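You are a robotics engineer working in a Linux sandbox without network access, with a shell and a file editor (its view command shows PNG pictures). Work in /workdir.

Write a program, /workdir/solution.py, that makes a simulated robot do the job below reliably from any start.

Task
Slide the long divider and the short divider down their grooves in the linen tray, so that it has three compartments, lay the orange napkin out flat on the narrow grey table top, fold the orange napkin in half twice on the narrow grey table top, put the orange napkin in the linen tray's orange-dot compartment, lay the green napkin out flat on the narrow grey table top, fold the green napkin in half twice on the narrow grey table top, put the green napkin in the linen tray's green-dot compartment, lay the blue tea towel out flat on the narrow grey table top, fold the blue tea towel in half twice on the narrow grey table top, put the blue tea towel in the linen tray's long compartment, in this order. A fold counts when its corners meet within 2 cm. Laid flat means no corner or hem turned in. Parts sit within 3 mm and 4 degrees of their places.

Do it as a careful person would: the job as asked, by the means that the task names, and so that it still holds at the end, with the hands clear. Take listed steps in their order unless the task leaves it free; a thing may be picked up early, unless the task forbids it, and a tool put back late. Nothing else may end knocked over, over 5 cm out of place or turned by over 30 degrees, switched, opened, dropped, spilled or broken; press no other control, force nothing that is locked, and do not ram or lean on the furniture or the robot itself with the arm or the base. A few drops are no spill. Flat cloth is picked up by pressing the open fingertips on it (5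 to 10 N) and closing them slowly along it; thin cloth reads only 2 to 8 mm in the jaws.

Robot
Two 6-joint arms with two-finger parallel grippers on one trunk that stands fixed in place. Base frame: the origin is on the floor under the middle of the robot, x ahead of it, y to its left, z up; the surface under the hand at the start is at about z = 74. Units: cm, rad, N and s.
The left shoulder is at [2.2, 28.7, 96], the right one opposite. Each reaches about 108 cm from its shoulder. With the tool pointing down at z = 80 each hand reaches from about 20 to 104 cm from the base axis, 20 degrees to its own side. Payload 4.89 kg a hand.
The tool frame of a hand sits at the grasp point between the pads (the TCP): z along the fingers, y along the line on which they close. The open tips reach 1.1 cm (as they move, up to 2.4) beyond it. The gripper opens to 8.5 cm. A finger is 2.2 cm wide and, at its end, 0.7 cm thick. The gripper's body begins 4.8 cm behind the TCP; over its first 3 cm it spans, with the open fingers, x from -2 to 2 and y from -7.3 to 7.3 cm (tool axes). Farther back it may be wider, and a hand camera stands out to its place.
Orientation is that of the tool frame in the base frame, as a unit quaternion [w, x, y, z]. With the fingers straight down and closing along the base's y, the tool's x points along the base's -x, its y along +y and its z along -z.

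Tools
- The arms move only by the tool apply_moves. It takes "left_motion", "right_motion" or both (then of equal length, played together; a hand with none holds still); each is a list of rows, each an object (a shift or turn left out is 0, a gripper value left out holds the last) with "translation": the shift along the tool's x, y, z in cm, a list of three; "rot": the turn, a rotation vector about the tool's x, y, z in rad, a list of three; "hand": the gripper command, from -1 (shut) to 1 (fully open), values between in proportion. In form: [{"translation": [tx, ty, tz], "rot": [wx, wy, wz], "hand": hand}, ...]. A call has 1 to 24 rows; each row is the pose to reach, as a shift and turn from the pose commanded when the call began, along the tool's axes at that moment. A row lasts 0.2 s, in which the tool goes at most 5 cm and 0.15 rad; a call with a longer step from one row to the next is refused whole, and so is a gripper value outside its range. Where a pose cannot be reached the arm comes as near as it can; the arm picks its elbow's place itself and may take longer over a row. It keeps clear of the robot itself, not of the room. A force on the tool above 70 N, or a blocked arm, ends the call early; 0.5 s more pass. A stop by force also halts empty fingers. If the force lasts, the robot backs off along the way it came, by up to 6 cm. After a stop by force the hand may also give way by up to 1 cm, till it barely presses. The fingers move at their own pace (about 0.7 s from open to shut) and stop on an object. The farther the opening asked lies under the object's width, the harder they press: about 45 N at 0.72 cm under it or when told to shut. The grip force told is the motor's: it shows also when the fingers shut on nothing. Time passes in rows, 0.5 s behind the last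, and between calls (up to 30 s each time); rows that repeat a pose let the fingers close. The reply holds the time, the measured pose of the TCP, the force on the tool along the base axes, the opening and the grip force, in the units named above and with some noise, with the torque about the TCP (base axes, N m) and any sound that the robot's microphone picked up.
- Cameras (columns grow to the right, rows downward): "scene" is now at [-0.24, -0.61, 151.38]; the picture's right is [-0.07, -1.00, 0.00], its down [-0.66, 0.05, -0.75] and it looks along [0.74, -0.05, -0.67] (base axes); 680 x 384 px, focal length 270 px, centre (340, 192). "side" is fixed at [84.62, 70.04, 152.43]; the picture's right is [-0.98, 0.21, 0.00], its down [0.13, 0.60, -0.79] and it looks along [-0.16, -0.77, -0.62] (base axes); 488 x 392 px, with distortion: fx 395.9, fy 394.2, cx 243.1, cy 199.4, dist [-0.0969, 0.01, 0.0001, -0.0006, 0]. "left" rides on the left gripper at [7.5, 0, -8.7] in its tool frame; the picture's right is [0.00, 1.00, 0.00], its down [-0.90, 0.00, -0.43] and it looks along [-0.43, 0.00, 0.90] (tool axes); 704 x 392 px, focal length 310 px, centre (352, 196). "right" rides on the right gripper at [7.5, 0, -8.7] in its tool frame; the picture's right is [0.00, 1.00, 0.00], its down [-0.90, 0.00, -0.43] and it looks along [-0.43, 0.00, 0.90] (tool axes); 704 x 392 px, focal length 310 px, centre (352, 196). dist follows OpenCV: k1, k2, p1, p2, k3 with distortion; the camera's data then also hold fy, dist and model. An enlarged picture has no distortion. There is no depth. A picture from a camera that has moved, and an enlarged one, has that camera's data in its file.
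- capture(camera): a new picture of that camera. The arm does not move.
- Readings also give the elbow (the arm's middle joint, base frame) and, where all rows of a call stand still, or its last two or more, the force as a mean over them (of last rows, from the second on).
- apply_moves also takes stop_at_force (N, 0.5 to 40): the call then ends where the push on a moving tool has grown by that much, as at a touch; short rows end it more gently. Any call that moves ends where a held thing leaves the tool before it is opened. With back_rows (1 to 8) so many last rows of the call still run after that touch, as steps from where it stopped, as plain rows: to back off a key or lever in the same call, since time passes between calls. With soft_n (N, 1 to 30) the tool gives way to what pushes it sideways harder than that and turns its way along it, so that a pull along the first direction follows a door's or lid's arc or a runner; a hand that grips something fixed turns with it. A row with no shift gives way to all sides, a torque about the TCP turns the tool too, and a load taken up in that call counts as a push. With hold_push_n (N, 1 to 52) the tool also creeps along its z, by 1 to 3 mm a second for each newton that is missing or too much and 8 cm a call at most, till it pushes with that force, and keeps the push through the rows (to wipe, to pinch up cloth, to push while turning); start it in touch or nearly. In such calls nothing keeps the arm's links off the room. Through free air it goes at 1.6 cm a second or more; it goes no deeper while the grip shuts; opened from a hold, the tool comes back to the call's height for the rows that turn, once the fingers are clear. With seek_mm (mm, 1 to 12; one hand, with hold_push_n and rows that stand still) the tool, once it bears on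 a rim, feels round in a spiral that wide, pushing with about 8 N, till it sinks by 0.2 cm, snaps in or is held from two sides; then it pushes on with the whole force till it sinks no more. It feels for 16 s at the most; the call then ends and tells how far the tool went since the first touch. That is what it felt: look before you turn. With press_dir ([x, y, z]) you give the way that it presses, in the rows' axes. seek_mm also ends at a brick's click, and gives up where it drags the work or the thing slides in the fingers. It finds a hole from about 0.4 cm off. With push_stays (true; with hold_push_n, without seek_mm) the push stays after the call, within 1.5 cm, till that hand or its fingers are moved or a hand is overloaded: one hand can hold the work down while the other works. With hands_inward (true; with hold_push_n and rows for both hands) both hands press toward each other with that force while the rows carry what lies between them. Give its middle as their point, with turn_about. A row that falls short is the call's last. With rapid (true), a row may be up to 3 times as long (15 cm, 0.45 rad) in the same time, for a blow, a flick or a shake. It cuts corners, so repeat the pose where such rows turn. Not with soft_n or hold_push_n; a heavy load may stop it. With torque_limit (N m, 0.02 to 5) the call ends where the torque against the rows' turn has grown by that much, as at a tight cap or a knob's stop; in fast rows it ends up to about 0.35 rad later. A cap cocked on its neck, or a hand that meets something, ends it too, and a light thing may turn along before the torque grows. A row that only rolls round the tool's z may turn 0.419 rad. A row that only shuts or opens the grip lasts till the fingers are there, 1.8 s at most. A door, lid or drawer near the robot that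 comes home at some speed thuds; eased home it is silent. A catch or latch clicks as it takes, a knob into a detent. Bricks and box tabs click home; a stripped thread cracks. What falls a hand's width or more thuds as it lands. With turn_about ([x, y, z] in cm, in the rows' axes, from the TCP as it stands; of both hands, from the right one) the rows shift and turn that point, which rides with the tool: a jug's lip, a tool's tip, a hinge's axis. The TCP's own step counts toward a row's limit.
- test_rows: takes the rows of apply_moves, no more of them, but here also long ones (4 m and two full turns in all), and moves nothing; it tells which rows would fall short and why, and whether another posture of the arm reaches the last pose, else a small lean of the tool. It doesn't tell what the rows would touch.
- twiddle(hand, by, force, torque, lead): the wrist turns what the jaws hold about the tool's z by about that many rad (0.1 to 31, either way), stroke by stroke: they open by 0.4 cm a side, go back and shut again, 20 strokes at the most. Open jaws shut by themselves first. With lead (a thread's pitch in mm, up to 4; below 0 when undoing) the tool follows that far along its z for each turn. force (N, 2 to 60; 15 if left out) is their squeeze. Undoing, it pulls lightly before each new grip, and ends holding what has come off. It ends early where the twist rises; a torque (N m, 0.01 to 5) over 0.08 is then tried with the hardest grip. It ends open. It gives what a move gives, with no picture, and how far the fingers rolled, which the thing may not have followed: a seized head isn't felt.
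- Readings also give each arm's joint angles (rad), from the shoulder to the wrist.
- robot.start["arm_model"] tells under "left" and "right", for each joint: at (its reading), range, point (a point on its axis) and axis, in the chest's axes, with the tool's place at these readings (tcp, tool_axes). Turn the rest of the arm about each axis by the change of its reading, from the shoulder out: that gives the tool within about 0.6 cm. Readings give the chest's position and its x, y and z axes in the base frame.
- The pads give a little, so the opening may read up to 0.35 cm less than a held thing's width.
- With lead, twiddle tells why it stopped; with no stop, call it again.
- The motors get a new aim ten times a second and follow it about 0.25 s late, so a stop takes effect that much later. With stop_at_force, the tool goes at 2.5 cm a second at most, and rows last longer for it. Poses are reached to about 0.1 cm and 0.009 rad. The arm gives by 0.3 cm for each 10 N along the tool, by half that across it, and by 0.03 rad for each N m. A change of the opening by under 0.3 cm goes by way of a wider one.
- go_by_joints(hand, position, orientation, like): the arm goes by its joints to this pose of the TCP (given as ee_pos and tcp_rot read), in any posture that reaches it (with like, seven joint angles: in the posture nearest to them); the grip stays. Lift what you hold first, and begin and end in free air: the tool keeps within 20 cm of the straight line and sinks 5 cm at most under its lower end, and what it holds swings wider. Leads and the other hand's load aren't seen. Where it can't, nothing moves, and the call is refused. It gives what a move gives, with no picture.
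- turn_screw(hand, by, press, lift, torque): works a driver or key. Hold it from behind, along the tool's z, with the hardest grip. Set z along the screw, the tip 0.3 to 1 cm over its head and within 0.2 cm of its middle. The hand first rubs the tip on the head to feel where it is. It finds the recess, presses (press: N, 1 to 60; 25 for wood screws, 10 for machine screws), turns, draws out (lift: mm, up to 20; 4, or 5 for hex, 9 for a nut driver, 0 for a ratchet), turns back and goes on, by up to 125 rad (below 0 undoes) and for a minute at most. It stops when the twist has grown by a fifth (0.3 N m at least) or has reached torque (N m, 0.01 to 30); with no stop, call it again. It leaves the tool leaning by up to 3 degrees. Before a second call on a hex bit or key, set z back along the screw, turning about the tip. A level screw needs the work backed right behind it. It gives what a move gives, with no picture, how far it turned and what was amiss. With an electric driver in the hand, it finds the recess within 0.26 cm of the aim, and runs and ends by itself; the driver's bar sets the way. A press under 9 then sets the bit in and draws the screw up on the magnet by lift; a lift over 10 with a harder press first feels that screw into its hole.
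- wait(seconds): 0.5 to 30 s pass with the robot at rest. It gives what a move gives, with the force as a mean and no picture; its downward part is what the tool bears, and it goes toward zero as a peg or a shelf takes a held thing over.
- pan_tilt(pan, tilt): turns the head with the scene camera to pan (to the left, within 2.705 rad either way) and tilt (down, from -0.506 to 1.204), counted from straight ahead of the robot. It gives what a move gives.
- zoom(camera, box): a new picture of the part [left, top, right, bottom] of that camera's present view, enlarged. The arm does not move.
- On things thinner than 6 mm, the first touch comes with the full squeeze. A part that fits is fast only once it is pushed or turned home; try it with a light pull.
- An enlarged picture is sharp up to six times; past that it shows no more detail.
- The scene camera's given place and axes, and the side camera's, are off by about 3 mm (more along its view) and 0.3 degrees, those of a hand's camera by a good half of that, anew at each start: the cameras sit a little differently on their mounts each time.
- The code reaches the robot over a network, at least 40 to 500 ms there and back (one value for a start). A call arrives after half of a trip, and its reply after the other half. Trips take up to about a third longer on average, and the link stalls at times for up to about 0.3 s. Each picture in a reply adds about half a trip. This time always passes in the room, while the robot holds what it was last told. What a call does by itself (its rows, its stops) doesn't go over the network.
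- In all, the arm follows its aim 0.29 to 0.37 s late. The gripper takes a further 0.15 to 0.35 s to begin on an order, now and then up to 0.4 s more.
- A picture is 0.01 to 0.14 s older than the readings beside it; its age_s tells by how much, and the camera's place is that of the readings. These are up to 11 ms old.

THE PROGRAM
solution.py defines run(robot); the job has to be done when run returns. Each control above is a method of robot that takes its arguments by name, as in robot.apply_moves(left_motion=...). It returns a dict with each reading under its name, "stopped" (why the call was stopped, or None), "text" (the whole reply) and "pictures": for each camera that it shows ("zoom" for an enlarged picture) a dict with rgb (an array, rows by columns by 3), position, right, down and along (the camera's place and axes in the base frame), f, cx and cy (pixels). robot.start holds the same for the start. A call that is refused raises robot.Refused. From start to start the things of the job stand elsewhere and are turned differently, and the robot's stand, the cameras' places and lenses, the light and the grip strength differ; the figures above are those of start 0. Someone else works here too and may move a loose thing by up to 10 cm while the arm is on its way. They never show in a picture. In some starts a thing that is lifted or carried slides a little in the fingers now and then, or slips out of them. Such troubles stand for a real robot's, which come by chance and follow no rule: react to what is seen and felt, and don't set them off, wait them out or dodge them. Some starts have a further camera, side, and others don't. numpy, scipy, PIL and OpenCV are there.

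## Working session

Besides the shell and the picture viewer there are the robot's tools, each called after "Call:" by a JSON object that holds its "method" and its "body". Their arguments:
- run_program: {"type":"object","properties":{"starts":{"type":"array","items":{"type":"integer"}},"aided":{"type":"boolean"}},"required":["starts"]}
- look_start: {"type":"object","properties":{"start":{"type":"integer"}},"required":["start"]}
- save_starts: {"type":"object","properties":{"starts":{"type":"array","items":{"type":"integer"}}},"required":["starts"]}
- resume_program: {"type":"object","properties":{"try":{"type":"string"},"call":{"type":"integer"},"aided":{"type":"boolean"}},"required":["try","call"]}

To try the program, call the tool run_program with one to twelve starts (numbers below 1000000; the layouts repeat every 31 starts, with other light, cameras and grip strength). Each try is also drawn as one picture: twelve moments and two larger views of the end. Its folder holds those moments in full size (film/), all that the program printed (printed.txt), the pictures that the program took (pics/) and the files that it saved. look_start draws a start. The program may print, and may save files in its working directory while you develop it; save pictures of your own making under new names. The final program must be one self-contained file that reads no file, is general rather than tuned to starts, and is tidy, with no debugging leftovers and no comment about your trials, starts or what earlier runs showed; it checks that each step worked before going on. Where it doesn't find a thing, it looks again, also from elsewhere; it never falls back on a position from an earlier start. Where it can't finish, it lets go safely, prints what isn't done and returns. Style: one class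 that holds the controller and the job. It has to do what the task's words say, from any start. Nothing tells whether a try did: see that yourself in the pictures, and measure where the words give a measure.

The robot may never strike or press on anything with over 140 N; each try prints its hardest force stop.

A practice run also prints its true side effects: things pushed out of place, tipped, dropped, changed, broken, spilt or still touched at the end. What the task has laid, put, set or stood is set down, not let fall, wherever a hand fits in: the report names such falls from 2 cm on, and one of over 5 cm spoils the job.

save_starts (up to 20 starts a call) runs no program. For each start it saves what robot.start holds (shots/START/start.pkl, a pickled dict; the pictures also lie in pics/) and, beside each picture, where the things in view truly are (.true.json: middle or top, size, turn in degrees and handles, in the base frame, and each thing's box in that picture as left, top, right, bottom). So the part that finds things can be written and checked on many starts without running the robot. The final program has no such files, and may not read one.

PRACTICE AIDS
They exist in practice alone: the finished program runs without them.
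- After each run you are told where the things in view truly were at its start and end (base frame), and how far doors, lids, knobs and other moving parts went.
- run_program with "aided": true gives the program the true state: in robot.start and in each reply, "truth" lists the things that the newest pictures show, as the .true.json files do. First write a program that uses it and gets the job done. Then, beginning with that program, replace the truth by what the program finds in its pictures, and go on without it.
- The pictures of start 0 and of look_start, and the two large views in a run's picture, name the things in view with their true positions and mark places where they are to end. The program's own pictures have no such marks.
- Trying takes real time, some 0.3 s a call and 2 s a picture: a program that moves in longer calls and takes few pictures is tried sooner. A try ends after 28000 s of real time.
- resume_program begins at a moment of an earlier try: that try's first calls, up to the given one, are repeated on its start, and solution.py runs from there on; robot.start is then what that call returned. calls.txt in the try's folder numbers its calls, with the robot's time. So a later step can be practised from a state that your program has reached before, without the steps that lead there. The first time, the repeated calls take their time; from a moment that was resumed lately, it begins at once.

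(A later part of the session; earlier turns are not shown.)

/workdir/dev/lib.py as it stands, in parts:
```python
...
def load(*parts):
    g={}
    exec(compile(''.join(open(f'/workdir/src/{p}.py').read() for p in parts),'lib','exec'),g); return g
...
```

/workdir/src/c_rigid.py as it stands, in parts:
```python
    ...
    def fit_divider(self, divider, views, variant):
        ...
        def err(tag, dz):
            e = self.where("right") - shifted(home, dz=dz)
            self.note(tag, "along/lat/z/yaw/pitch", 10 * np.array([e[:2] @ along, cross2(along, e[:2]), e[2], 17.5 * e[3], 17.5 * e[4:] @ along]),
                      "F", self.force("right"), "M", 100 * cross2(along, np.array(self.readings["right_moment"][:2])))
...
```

Call:
{"method": "run_program", "body": {"starts": [0,1,2,6,7,8,9,24,3], "aided": true}}

```text
start 0: the program ran to its end; ended at 130 s after 69 calls; force stops 0; side effects: none; picture: runs/008_start0/film.png
truly, at the start (base frame, cm): linen tray middle [81.7, -57.0, 76.5], turned -89.0 degrees; long divider middle [66.7, -13.8, 76.9], turned 1.0 degrees; short divider middle [70.4, -13.7, 76.9], turned 1.0 degrees; orange napkin middle [85.6, -17.9, 76.0]; narrow grey table top top [83.3, -27.0, 74.0], turned -90.0 degrees; linen tray's orange-dot compartment top [90.5, -47.4, 74.6], turned -89.0 degrees; green napkin middle [74.5, 22.8, 75.8]; linen tray's green-dot compartment top [72.6, -47.7, 74.6], turned -89.0 degrees; blue tea towel middle [88.2, 5.3, 76.0]; linen tray's long compartment top [81.9, -66.1, 74.6], turned -89.0 degrees; divider stand middle [68.7, -13.7, 74.8], turned 1.0 degrees
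truly, at the end (base frame, cm): linen tray middle [81.7, -57.0, 76.5], turned -89.0 degrees; long divider middle [81.6, -56.3, 77.0], turned -89.0 degrees; short divider middle [81.5, -47.6, 77.0], turned -179.0 degrees; orange napkin middle [85.6, -17.9, 76.0]; narrow grey table top top [83.3, -27.0, 74.0], turned -90.0 degrees; linen tray's orange-dot compartment top [90.5, -47.3, 74.6], turned -89.0 degrees; green napkin middle [74.5, 22.8, 75.8]; linen tray's green-dot compartment top [72.6, -47.7, 74.6], turned -89.0 degrees; blue tea towel middle [88.2, 5.3, 76.0]; linen tray's long compartment top [81.9, -66.0, 74.6], turned -89.0 degrees; divider stand middle [81.7, -64.9, 75.4], turned -90.0 degrees

start 1: the program ran to its end; ended at 125 s after 68 calls; force stops 0; side effects: none; picture: runs/008_start1/film.png
truly, at the start (base frame, cm): linen tray middle [83.5, -62.6, 76.5], turned 96.0 degrees; long divider middle [67.0, -8.7, 76.9], turned -1.0 degrees; short divider middle [70.7, -8.8, 76.9], turned -1.0 degrees; orange napkin middle [81.4, -20.6, 75.9]; narrow grey table top top [83.3, -27.0, 74.0], turned -90.0 degrees; linen tray's orange-dot compartment top [75.5, -72.9, 74.6], turned 96.0 degrees; green napkin middle [74.5, 22.8, 75.8]; linen tray's green-dot compartment top [93.3, -71.1, 74.6], turned 96.0 degrees; blue tea towel middle [88.2, 5.3, 76.0]; linen tray's long compartment top [82.6, -53.6, 74.6], turned 96.0 degrees; divider stand middle [69.0, -8.8, 74.8], turned -1.0 degrees; door middle [5.0, -97.2, 99.9], turned to 0.0 degrees (shut 0.0, open 100.0)
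truly, at the end (base frame, cm): linen tray middle [83.3, -62.6, 76.5], turned 96.0 degrees; long divider middle [83.4, -63.2, 77.0], turned 96.0 degrees; short divider middle [84.2, -71.8, 77.0], turned -175.0 degrees; orange napkin middle [81.4, -20.6, 75.9]; narrow grey table top top [83.3, -27.0, 74.0], turned -90.0 degrees; linen tray's orange-dot compartment top [75.4, -72.8, 74.6], turned 96.0 degrees; green napkin middle [74.5, 22.8, 75.8]; linen tray's green-dot compartment top [93.2, -71.1, 74.6], turned 96.0 degrees; blue tea towel middle [88.2, 5.3, 76.0]; linen tray's long compartment top [82.4, -53.5, 74.6], turned 96.0 degrees; divider stand middle [82.4, -54.4, 75.4], turned -83.0 degrees
truly, parts that move: door turns from 0 (shut) to 100 (open) degrees: 0 at the start, 0 to 0 on the way, 0 at the end

start 2: the program ran to its end; ended at 134 s after 69 calls; force stops 0; side effects: none; picture: runs/008_start2/film.png
truly, at the start (base frame, cm): linen tray middle [82.7, -57.8, 76.5], turned -90.0 degrees; long divider middle [64.6, -12.7, 76.9], turned 1.0 degrees; short divider middle [68.3, -12.6, 76.9], turned 1.0 degrees; orange napkin middle [83.9, -18.2, 75.7]; narrow grey table top top [83.3, -27.0, 74.0], turned -90.0 degrees; linen tray's orange-dot compartment top [91.6, -48.3, 74.6], turned -90.0 degrees; green napkin middle [74.5, 22.8, 75.8]; linen tray's green-dot compartment top [73.7, -48.4, 74.6], turned -90.0 degrees; blue tea towel middle [88.2, 5.3, 76.0]; linen tray's long compartment top [82.7, -66.8, 74.6], turned -90.0 degrees; divider stand middle [66.6, -12.7, 74.8], turned 1.0 degrees
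truly, at the end (base frame, cm): linen tray middle [82.7, -57.8, 76.5], turned -90.0 degrees; long divider middle [82.6, -57.1, 77.0], turned -90.0 degrees; short divider middle [82.6, -48.3, 79.0], turned -180.0 degrees; orange napkin middle [83.9, -18.2, 75.7]; narrow grey table top top [83.3, -27.0, 74.0], turned -90.0 degrees; linen tray's orange-dot compartment top [91.6, -48.3, 74.6], turned -90.0 degrees; green napkin middle [74.5, 22.8, 75.8]; linen tray's green-dot compartment top [73.7, -48.4, 74.6], turned -90.0 degrees; blue tea towel middle [88.2, 5.3, 76.0]; linen tray's long compartment top [82.7, -66.8, 74.6], turned -90.0 degrees; divider stand middle [83.1, -65.6, 75.4], turned -89.0 degrees

start 6: the program ran to its end; ended at 159 s after 69 calls; force stops 0; side effects: none; picture: runs/008_start6/film.png
truly, at the start (base frame, cm): linen tray middle [84.8, -63.9, 76.5], turned -99.0 degrees; long divider middle [70.0, -11.7, 76.9], turned 8.0 degrees; short divider middle [73.6, -11.2, 76.9], turned 8.0 degrees; orange napkin middle [83.1, -22.5, 75.9]; narrow grey table top top [83.3, -32.0, 74.0], turned -90.0 degrees; linen tray's orange-dot compartment top [95.2, -56.0, 74.6], turned -99.0 degrees; green napkin middle [74.5, 17.8, 75.8]; linen tray's green-dot compartment top [77.5, -53.1, 74.6], turned -99.0 degrees; blue tea towel middle [88.2, 0.3, 76.0]; linen tray's long compartment top [83.3, -72.8, 74.6], turned -99.0 degrees; divider stand middle [71.9, -11.4, 74.8], turned 8.0 degrees
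truly, at the end (base frame, cm): linen tray middle [84.8, -63.9, 76.5], turned -99.0 degrees; long divider middle [84.8, -63.2, 77.0], turned -99.0 degrees; short divider middle [86.2, -54.6, 77.0], turned 170.0 degrees; orange napkin middle [83.1, -22.5, 75.9]; narrow grey table top top [83.3, -32.0, 74.0], turned -90.0 degrees; linen tray's orange-dot compartment top [95.2, -56.0, 74.6], turned -99.0 degrees; green napkin middle [74.5, 17.8, 75.8]; linen tray's green-dot compartment top [77.5, -53.1, 74.6], turned -99.0 degrees; blue tea towel middle [88.2, 0.3, 76.0]; linen tray's long compartment top [83.3, -72.8, 74.6], turned -99.0 degrees; divider stand middle [83.3, -71.8, 75.4], turned -99.0 degrees

start 7: the program ran to its end; ended at 149 s after 68 calls; force stops 0; side effects: none; picture: runs/008_start7/film.png
truly, at the start (base frame, cm): linen tray middle [81.9, -59.8, 76.5], turned -86.0 degrees; long divider middle [69.3, -10.2, 76.9], turned -4.0 degrees; short divider middle [73.0, -10.4, 76.9], turned -4.0 degrees; orange napkin middle [80.6, -20.8, 75.9]; narrow grey table top top [83.3, -27.0, 74.0], turned -90.0 degrees; linen tray's orange-dot compartment top [90.1, -49.8, 74.6], turned -86.0 degrees; green napkin middle [74.5, 22.8, 75.8]; linen tray's green-dot compartment top [72.3, -51.0, 74.6], turned -86.0 degrees; blue tea towel middle [88.2, 5.3, 76.0]; linen tray's long compartment top [82.5, -68.9, 74.6], turned -86.0 degrees; divider stand middle [71.3, -10.3, 74.8], turned -4.0 degrees; door middle [5.0, -97.2, 99.9], turned to 0.0 degrees (shut 0.0, open 100.0)
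truly, at the end (base frame, cm): linen tray middle [81.9, -59.8, 76.5], turned -86.0 degrees; long divider middle [81.7, -59.2, 77.0], turned -86.0 degrees; short divider middle [81.2, -50.3, 77.0], turned -176.0 degrees; orange napkin middle [78.6, -35.4, 76.2]; narrow grey table top top [83.3, -27.0, 74.0], turned -90.0 degrees; linen tray's orange-dot compartment top [90.1, -49.8, 74.6], turned -86.0 degrees; green napkin middle [74.5, 22.8, 75.8]; linen tray's green-dot compartment top [72.3, -51.0, 74.6], turned -86.0 degrees; blue tea towel middle [88.2, 5.3, 76.0]; linen tray's long compartment top [82.5, -68.9, 74.6], turned -86.0 degrees; divider stand middle [82.2, -67.8, 75.4], turned -86.0 degrees
truly, parts that move: door turns from 0 (shut) to 100 (open) degrees: 0 at the start, 0 to 0 on the way, 0 at the end

start 8: the program ran to its end; ended at 140 s after 69 calls; force stops 0; side effects: none; picture: runs/008_start8/film.png
truly, at the start (base frame, cm): linen tray middle [81.3, -58.1, 76.5], turned -91.0 degrees; long divider middle [67.2, -8.1, 76.9], turned 15.0 degrees; short divider middle [70.8, -7.2, 76.9], turned 15.0 degrees; orange napkin middle [87.3, -16.0, 76.0]; narrow grey table top top [83.3, -27.0, 74.0], turned -90.0 degrees; linen tray's orange-dot compartment top [90.4, -48.8, 74.6], turned -91.0 degrees; green napkin middle [74.5, 22.8, 75.8]; linen tray's green-dot compartment top [72.5, -48.6, 74.6], turned -91.0 degrees; blue tea towel middle [88.2, 5.3, 76.0]; linen tray's long compartment top [81.2, -67.2, 74.6], turned -91.0 degrees; divider stand middle [69.1, -7.6, 74.8], turned 15.0 degrees
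truly, at the end (base frame, cm): linen tray middle [81.3, -58.1, 76.5], turned -91.0 degrees; long divider middle [81.3, -57.4, 77.0], turned -91.0 degrees; short divider middle [81.4, -48.6, 77.0], turned 179.0 degrees; orange napkin middle [87.3, -16.0, 76.0]; narrow grey table top top [83.3, -27.0, 74.0], turned -90.0 degrees; linen tray's orange-dot compartment top [90.4, -48.8, 74.6], turned -91.0 degrees; green napkin middle [74.5, 22.8, 75.8]; linen tray's green-dot compartment top [72.5, -48.6, 74.6], turned -91.0 degrees; blue tea towel middle [88.2, 5.3, 76.0]; linen tray's long compartment top [81.2, -67.2, 74.6], turned -91.0 degrees; divider stand middle [81.1, -66.2, 75.4], turned -91.0 degrees

start 9: the program ran to its end; ended at 125 s after 69 calls; force stops 0; side effects: none; picture: runs/008_start9/film.png
truly, at the start (base frame, cm): linen tray middle [82.6, -56.0, 76.5], turned -90.0 degrees; long divider middle [61.2, -33.3, 76.4], turned -3.0 degrees; short divider middle [68.4, -16.0, 76.9], turned 0.0 degrees; orange napkin middle [83.7, -21.7, 76.1]; narrow grey table top top [83.3, -27.0, 74.0], turned -90.0 degrees; linen tray's orange-dot compartment top [91.5, -46.5, 74.6], turned -90.0 degrees; green napkin middle [74.5, 22.8, 75.8]; linen tray's green-dot compartment top [73.6, -46.5, 74.6], turned -90.0 degrees; blue tea towel middle [88.2, 5.3, 76.0]; linen tray's long compartment top [82.6, -65.0, 74.6], turned -90.0 degrees; door middle [5.0, -97.2, 99.9], turned to 0.0 degrees (shut 0.0, open 100.0); divider stand middle [66.7, -16.0, 74.8], turned 0.0 degrees
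truly, at the end (base frame, cm): linen tray middle [82.5, -56.0, 76.5], turned -90.0 degrees; long divider middle [82.5, -55.3, 77.0], turned -90.0 degrees; short divider middle [82.6, -46.6, 79.4], turned -180.0 degrees; orange napkin middle [83.7, -21.7, 76.1]; narrow grey table top top [83.3, -27.0, 74.0], turned -90.0 degrees; linen tray's orange-dot compartment top [91.4, -46.5, 74.6], turned -90.0 degrees; green napkin middle [74.5, 22.8, 75.8]; linen tray's green-dot compartment top [73.5, -46.6, 74.6], turned -90.0 degrees; blue tea towel middle [88.2, 5.3, 76.0]; linen tray's long compartment top [82.5, -65.0, 74.6], turned -90.0 degrees; divider stand middle [82.5, -64.0, 75.4], turned -88.0 degrees
truly, parts that move: door turns from 0 (shut) to 100 (open) degrees: 0 at the start, 0 to 0 on the way, 0 at the end

start 24: the program ran to its end; ended at 121 s after 68 calls; force stops 0; side effects: none; picture: runs/008_start24/film.png
truly, at the start (base frame, cm): linen tray middle [80.9, -72.8, 76.5], turned -90.0 degrees; long divider middle [64.1, -32.9, 76.9], turned 0.0 degrees; short divider middle [67.8, -33.0, 76.9], turned 0.0 degrees; orange napkin middle [86.5, -28.1, 76.0]; narrow grey table top top [83.3, -37.0, 74.0], turned -90.0 degrees; linen tray's orange-dot compartment top [89.7, -63.3, 74.6], turned -90.0 degrees; green napkin middle [74.5, 12.8, 75.8]; linen tray's green-dot compartment top [71.8, -63.5, 74.6], turned -90.0 degrees; blue tea towel middle [88.2, -4.7, 76.0]; linen tray's long compartment top [80.9, -81.9, 74.6], turned -90.0 degrees; door middle [5.0, -107.2, 99.9], turned to 0.0 degrees (shut 0.0, open 100.0)
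truly, at the end (base frame, cm): linen tray middle [80.9, -72.8, 76.5], turned -90.0 degrees; long divider middle [80.9, -72.1, 77.0], turned -90.0 degrees; short divider middle [80.9, -63.4, 77.0], turned 1.0 degrees; orange napkin middle [86.5, -28.1, 76.0]; narrow grey table top top [83.3, -37.0, 74.0], turned -90.0 degrees; linen tray's orange-dot compartment top [89.7, -63.3, 74.6], turned -90.0 degrees; green napkin middle [74.5, 12.8, 75.8]; linen tray's green-dot compartment top [71.8, -63.5, 74.6], turned -90.0 degrees; blue tea towel middle [88.2, -4.7, 76.0]; linen tray's long compartment top [80.9, -81.9, 74.6], turned -90.0 degrees; divider stand middle [80.9, -80.9, 75.4], turned 91.0 degrees
truly, parts that move: door turns from 0 (shut) to 100 (open) degrees: 0 at the start, 0 to 0 on the way, 0 at the end

start 3: the program ran to its end; ended at 128 s after 69 calls; force stops 0; side effects: none; picture: runs/008_start3/film.png
truly, at the start (base frame, cm): linen tray middle [82.7, -62.4, 76.5], turned 81.0 degrees; long divider middle [70.4, -7.8, 76.9], turned -5.0 degrees; short divider middle [74.1, -8.1, 76.9], turned -5.0 degrees; orange napkin middle [82.8, -18.2, 76.0]; narrow grey table top top [83.3, -27.0, 74.0], turned -90.0 degrees; linen tray's orange-dot compartment top [72.4, -70.3, 74.6], turned 81.0 degrees; green napkin middle [74.5, 22.8, 75.8]; linen tray's green-dot compartment top [90.1, -73.1, 74.6], turned 81.0 degrees; blue tea towel middle [88.2, 5.3, 76.0]; linen tray's long compartment top [84.1, -53.4, 74.6], turned 81.0 degrees; divider stand middle [72.4, -8.0, 74.8], turned -5.0 degrees
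truly, at the end (base frame, cm): linen tray middle [82.7, -62.4, 76.5], turned 81.0 degrees; long divider middle [82.6, -63.1, 77.0], turned 81.0 degrees; short divider middle [81.2, -71.7, 77.0], turned 171.0 degrees; orange napkin middle [82.8, -18.2, 75.9]; narrow grey table top top [83.3, -27.0, 74.0], turned -90.0 degrees; linen tray's orange-dot compartment top [72.4, -70.3, 74.6], turned 81.0 degrees; green napkin middle [74.5, 22.8, 75.8]; linen tray's green-dot compartment top [90.1, -73.1, 74.6], turned 81.0 degrees; blue tea towel middle [88.2, 5.3, 76.0]; linen tray's long compartment top [84.1, -53.4, 74.6], turned 81.0 degrees; divider stand middle [84.2, -54.6, 75.4], turned -99.0 degrees
```

```bash
cd /workdir; grep -E "along|drift" runs/008_start0/log.txt | head -12| cut -c1-7,21-170 | sed 's#along/lat/z/yaw/pitch##'; for k in 0 6 9 1 7 24 2 8 3; do echo == $k; grep -E " (mouth|in|home) |STOP|SOUND|Trouble" runs/008_start$k/log.txt | cut -c21-170 | sed 's#along/lat/z/yaw/pitch##' ; done; grep -h " divider " runs/008_start{2,9}/log.txt | cut -c1-120
```

```text
  28.9 grip drift [-0.03, 0.03, -0.0, 0.0, -0.01, 0.01]
  33.7 arrive  [1.54, 0.27, -0.5, -0.1, 0.26] F [-0.5, 0.3, -0.5] M -3.02
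  34.9 wait  [1.34, 0.57, -0.8, 0.25, 0.26] F [0.21, -0.22, -0.44] M -2.96
  36.6 wait  [1.34, 0.57, -0.7, 0.25, 0.26] F [0.15, 0.02, -0.74] M -0.02
  37.9 again  [-0.56, 0.52, -0.4, -0.1, 0.25] F [0.0, 0.3, -0.3] M -2.02
  38.9 again  [0.52, -0.6, 0.8, -0.1, 0.25] F [0.5, 0.5, -0.1] M 0.02
  40.0 again  [-0.77, -0.28, -0.9, -0.1, 0.25] F [0.7, 0.2, -0.7] M -2.04
  41.1 wait  [-0.67, -0.28, -0.9, -0.1, 0.25] F [0.16, 0.17, -0.89] M -0.98
  46.8 mouth  [-0.32, -0.4, 0.2, 0.25, -0.09] F [-0.2, -0.8, -0.3] M 1.98
  47.9 wait  [-0.22, -0.4, 0.4, 0.25, -0.09] F [0.15, -0.11, -0.44] M -2.98
  50.0 in  [-0.52, -0.19, 0.2, 0.25, -0.09] F [0.2, -0.6, -1.7] M 0.0
  51.7 home  [0.09, 0.35, 0.2, 0.25, -0.09] F [0.6, -0.5, 2.5] M 37.05
== 0
mouth  [-0.32, -0.4, 0.2, 0.25, -0.09] F [-0.2, -0.8, -0.3] M 1.98
in  [-0.52, -0.19, 0.2, 0.25, -0.09] F [0.2, -0.6, -1.7] M 0.0
home  [0.09, 0.35, 0.2, 0.25, -0.09] F [0.6, -0.5, 2.5] M 37.05
mouth  [0.9, -0.28, 0.4, -0.12, -0.98] F [0.6, 0.2, 0.7] M 0.0
in  [0.2, 0.03, 0.1, -0.12, -0.98] F [1.0, 0.6, -1.3] M -0.04
home  [0.21, 0.3, 0.4, -0.12, -0.24] F [-0.5, 1.1, 1.2] M -10.06
== 6
mouth  [0.3, -0.07, 0.3, 0.2, -0.34] F [-0.7, 2.0, -0.5] M 6.91
in  [0.51, 0.1, 0.2, 0.2, 1.43] F [-0.6, 0.7, 0.4] M -19.07
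home  [0.69, -0.07, 4.1, 0.2, 1.08] F [-0.6, 0.1, 2.2] M -20.22
mouth  [-0.47, -0.67, 0.6, -0.02, 0.95] F [0.8, 0.6, -0.7] M 5.59
in  [-0.57, -0.86, 1.4, -0.02, 0.68] F [3.9, -0.6, 1.6] M 6.09
home  [-0.43, -0.26, 3.9, -0.02, 0.95] F [0.4, 0.6, 0.6] M -1.64
== 9
mouth  [-0.89, -0.46, 1.3, -0.68, -0.96] F [0.0, 0.2, 1.3] M 26.0
in  [0.41, -0.51, 17.1, -0.68, -0.26] F [0.3, -0.7, 1.2] M -11.0
home  [0.56, -0.51, 23.1, -0.68, 0.09] F [1.0, -0.3, 2.4] M 15.0
mouth  [-0.85, 0.91, 0.0, -0.15, 1.24] F [-1.8, -0.8, 1.0] M 1.02
in  [0.45, 1.21, 16.4, 0.34, 0.49] F [-3.9, 2.2, -0.4] M 2.02
home  [0.11, 1.17, 22.0, 0.34, -0.49] F [-0.4, 3.0, 1.6] M 9.0
== 1
mouth  [1.13, -0.05, 1.9, 0.68, -2.62] F [-1.9, -0.8, 3.8] M 29.87
in  [4.1, -0.59, 0.4, 1.37, 3.36] F [4.4, -1.1, 1.2] M -27.44
home  [4.31, -0.56, -0.7, 1.37, 3.35] F [-0.9, -0.5, 1.8] M 17.02
mouth  [0.24, 0.16, 0.1, -0.11, -0.02] F [-0.4, 0.1, -0.3] M 0.81
in  [-0.23, -0.14, 0.1, 0.38, -0.99] F [-0.3, 0.1, 0.2] M 1.0
home  [-0.33, -0.09, -0.1, 0.38, -0.24] F [-0.5, -0.2, 2.9] M -4.17
== 7
mouth  [0.11, 0.71, 0.4, 0.07, -3.18] F [2.0, -0.4, -0.4] M 15.29
in  [0.63, 0.33, 0.0, -0.28, -1.42] F [-1.2, 0.3, 1.4] M -19.9
home  [0.89, 0.41, -0.6, -0.29, -1.77] F [-0.2, -0.5, 0.6] M -12.66
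mouth  [-0.06, -0.45, -0.1, -0.94, 0.44] F [-0.1, -0.1, -0.6] M 0.06
in  [-0.53, -0.35, 0.4, -0.94, -0.04] F [-1.4, -1.3, 0.5] M 3.25
home  [-0.35, -0.26, -5.1, -0.7, 0.46] F [-4.2, -0.1, 10.7] M 12.61
== 24
mouth  [-0.06, 0.1, 0.4, 0.14, 0.74] F [-0.1, 0.3, 0.0] M 0.98
in  [-0.06, 0.5, 0.1, 0.14, 0.74] F [-0.5, -0.5, -0.4] M 6.99
home  [-0.16, 0.2, -0.0, 0.14, 0.74] F [0.4, -0.5, 1.1] M 22.0
mouth  [-0.11, -0.56, 0.4, 0.66, -0.49] F [1.0, -0.1, -1.2] M -0.03
in  [0.36, 0.03, -0.3, -0.33, -0.74] F [-0.6, -0.3, 0.0] M 3.98
home  [0.29, -0.23, 0.1, -0.08, -0.5] F [-1.0, 0.4, 1.5] M -1.05
== 2
mouth  [0.85, -1.12, -1.2, -0.32, -0.14] F [0.2, 0.5, -0.8] M 7.0
in  [0.15, -1.12, -0.6, -0.32, -0.14] F [0.0, 0.5, -0.6] M 2.0
home  [0.2, -0.82, -1.4, -0.32, -0.49] F [0.2, 0.6, -0.3] M -1.0
mouth  [0.32, -1.54, 1.2, -0.36, -0.49] F [0.4, -4.1, 2.8] M 11.99
in  [0.72, -0.67, 15.1, -0.11, 0.25] F [-0.2, -3.2, -0.1] M 2.0
home  [0.62, -0.51, 17.0, -0.11, 0.25] F [-0.7, -2.3, 1.8] M -13.0
== 8
mouth  [-0.28, 0.4, 1.3, -0.01, -0.48] F [1.5, -0.1, 1.4] M 22.03
in  [0.51, 0.31, 10.3, -0.01, 0.92] F [2.0, -0.1, -0.3] M -1.99
home  [0.56, 0.41, 16.2, -0.01, 1.27] F [-0.2, -0.2, -0.4] M -18.03
mouth  [-1.17, 0.07, -0.9, 0.47, 0.49] F [0.4, -0.2, -0.5] M 0.0
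in  [-1.04, 0.0, -0.3, 0.47, 0.74] F [0.5, -0.9, -0.9] M 4.06
home  [-0.91, 0.57, -0.1, 0.47, 0.24] F [0.2, 1.5, 1.7] M -12.0
== 3
mouth  [-0.15, -0.01, 0.7, -0.59, 0.52] F [0.6, 0.3, 0.0] M -0.16
in  [0.59, 0.41, 0.3, -0.24, 0.52] F [-0.3, 1.2, -0.7] M 0.16
home  [0.15, 0.08, -0.1, -0.59, 0.49] F [0.9, 0.2, 0.9] M 3.44
mouth  [-0.36, 0.3, -0.6, -0.29, -0.8] F [0.9, 0.0, 0.2] M -6.75
in  [-0.29, 0.89, -1.3, -0.51, -1.03] F [0.4, 0.9, -0.3] M -0.83
home  [-0.21, 0.4, -0.1, -0.29, -1.03] F [-0.3, -0.6, 1.3] M -4.77
  21.7    29 c11 p5 divider [64.96, -12.57, 0.01] [0.6, 35.05] 1.0 79.34
  65.1    89 c35 p8 divider [68.37, -12.64, 3.15] [0.59, 17.27] 1.0 79.26
  19.9    26 c11 p5 divider [61.62, -32.93, 3.09] [0.6, 35.0] 0.94 79.3
  61.0    82 c35 p8 divider [68.78, -16.01, 3.14] [1.18, 17.18] 0.84 79.14
```

```bash
cd /workdir && grep -n -A22 "def pinch" src/base1.py; python3 - <<'E'
import json,glob
for k in range(31):
    th={}
    for f in glob.glob(f'shots/{k}/pics/*.true.json'):
        for t in json.load(open(f))['things']: th[t['name']]=t
    if k<1: print(th['blue tea towel']['corners'],th['green napkin']['corners'])
E
```

```text
123:    def pinch(self,spots,gap=4.0,push=7,closing=3,above=8):
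124-        """spots: hand -> (xy, yaw)"""
125-        g1={}; 
126-        for h,(p,yaw) in spots.items():
127-            tip=xyz(p,TABLE); R=self.lean(h,tip+[0,0,3],yaw)
128-            lift=0.7+1.1*abs(R[2,0])
129-            q=tip+[0,0,lift]-2.2*R[:,2]
130-            g1[h]=[(q+[0,0,above],R,gap),(q,R,gap)]
131-        self.move(**g1)
132-        paths={h:[(*self.pose(h),gap)]*3+[(*self.pose(h),gap*(1-k/closing)) for k in range(1,closing+1)] for h in spots}
133-        self.play(paths,hold_push_n=push)
134-        self.show('pinched',*spots)
135-    def corners(self,name): return np.array(self.T[name]['corners'])
136-    def rest(self,h): return ([52,38*SIDE[h],105],down(0),8.5)
137-    def overhead(self,h,c,height=48):
138-        yaw=0. if h=='left' else 0.3
139-        R=down(yaw,-0.2)
140-        along=R@np.array([-0.43,0,0.9]); cam=xyz(c,TABLE)-along*height/abs(along[2])
141-        return (cam-R@np.array([7.5,0,-8.7]),R,8.5)
[[78.4, 12.4, 74.9], [78.5, 0.8, 77.1], [96.5, -3.5, 74.1], [93.7, 11.6, 74.8]] [[78.6, 34.3, 74.1], [64.0, 24.1, 74.1], [72.0, 11.4, 74.1], [84.4, 20.6, 74.1]]
```

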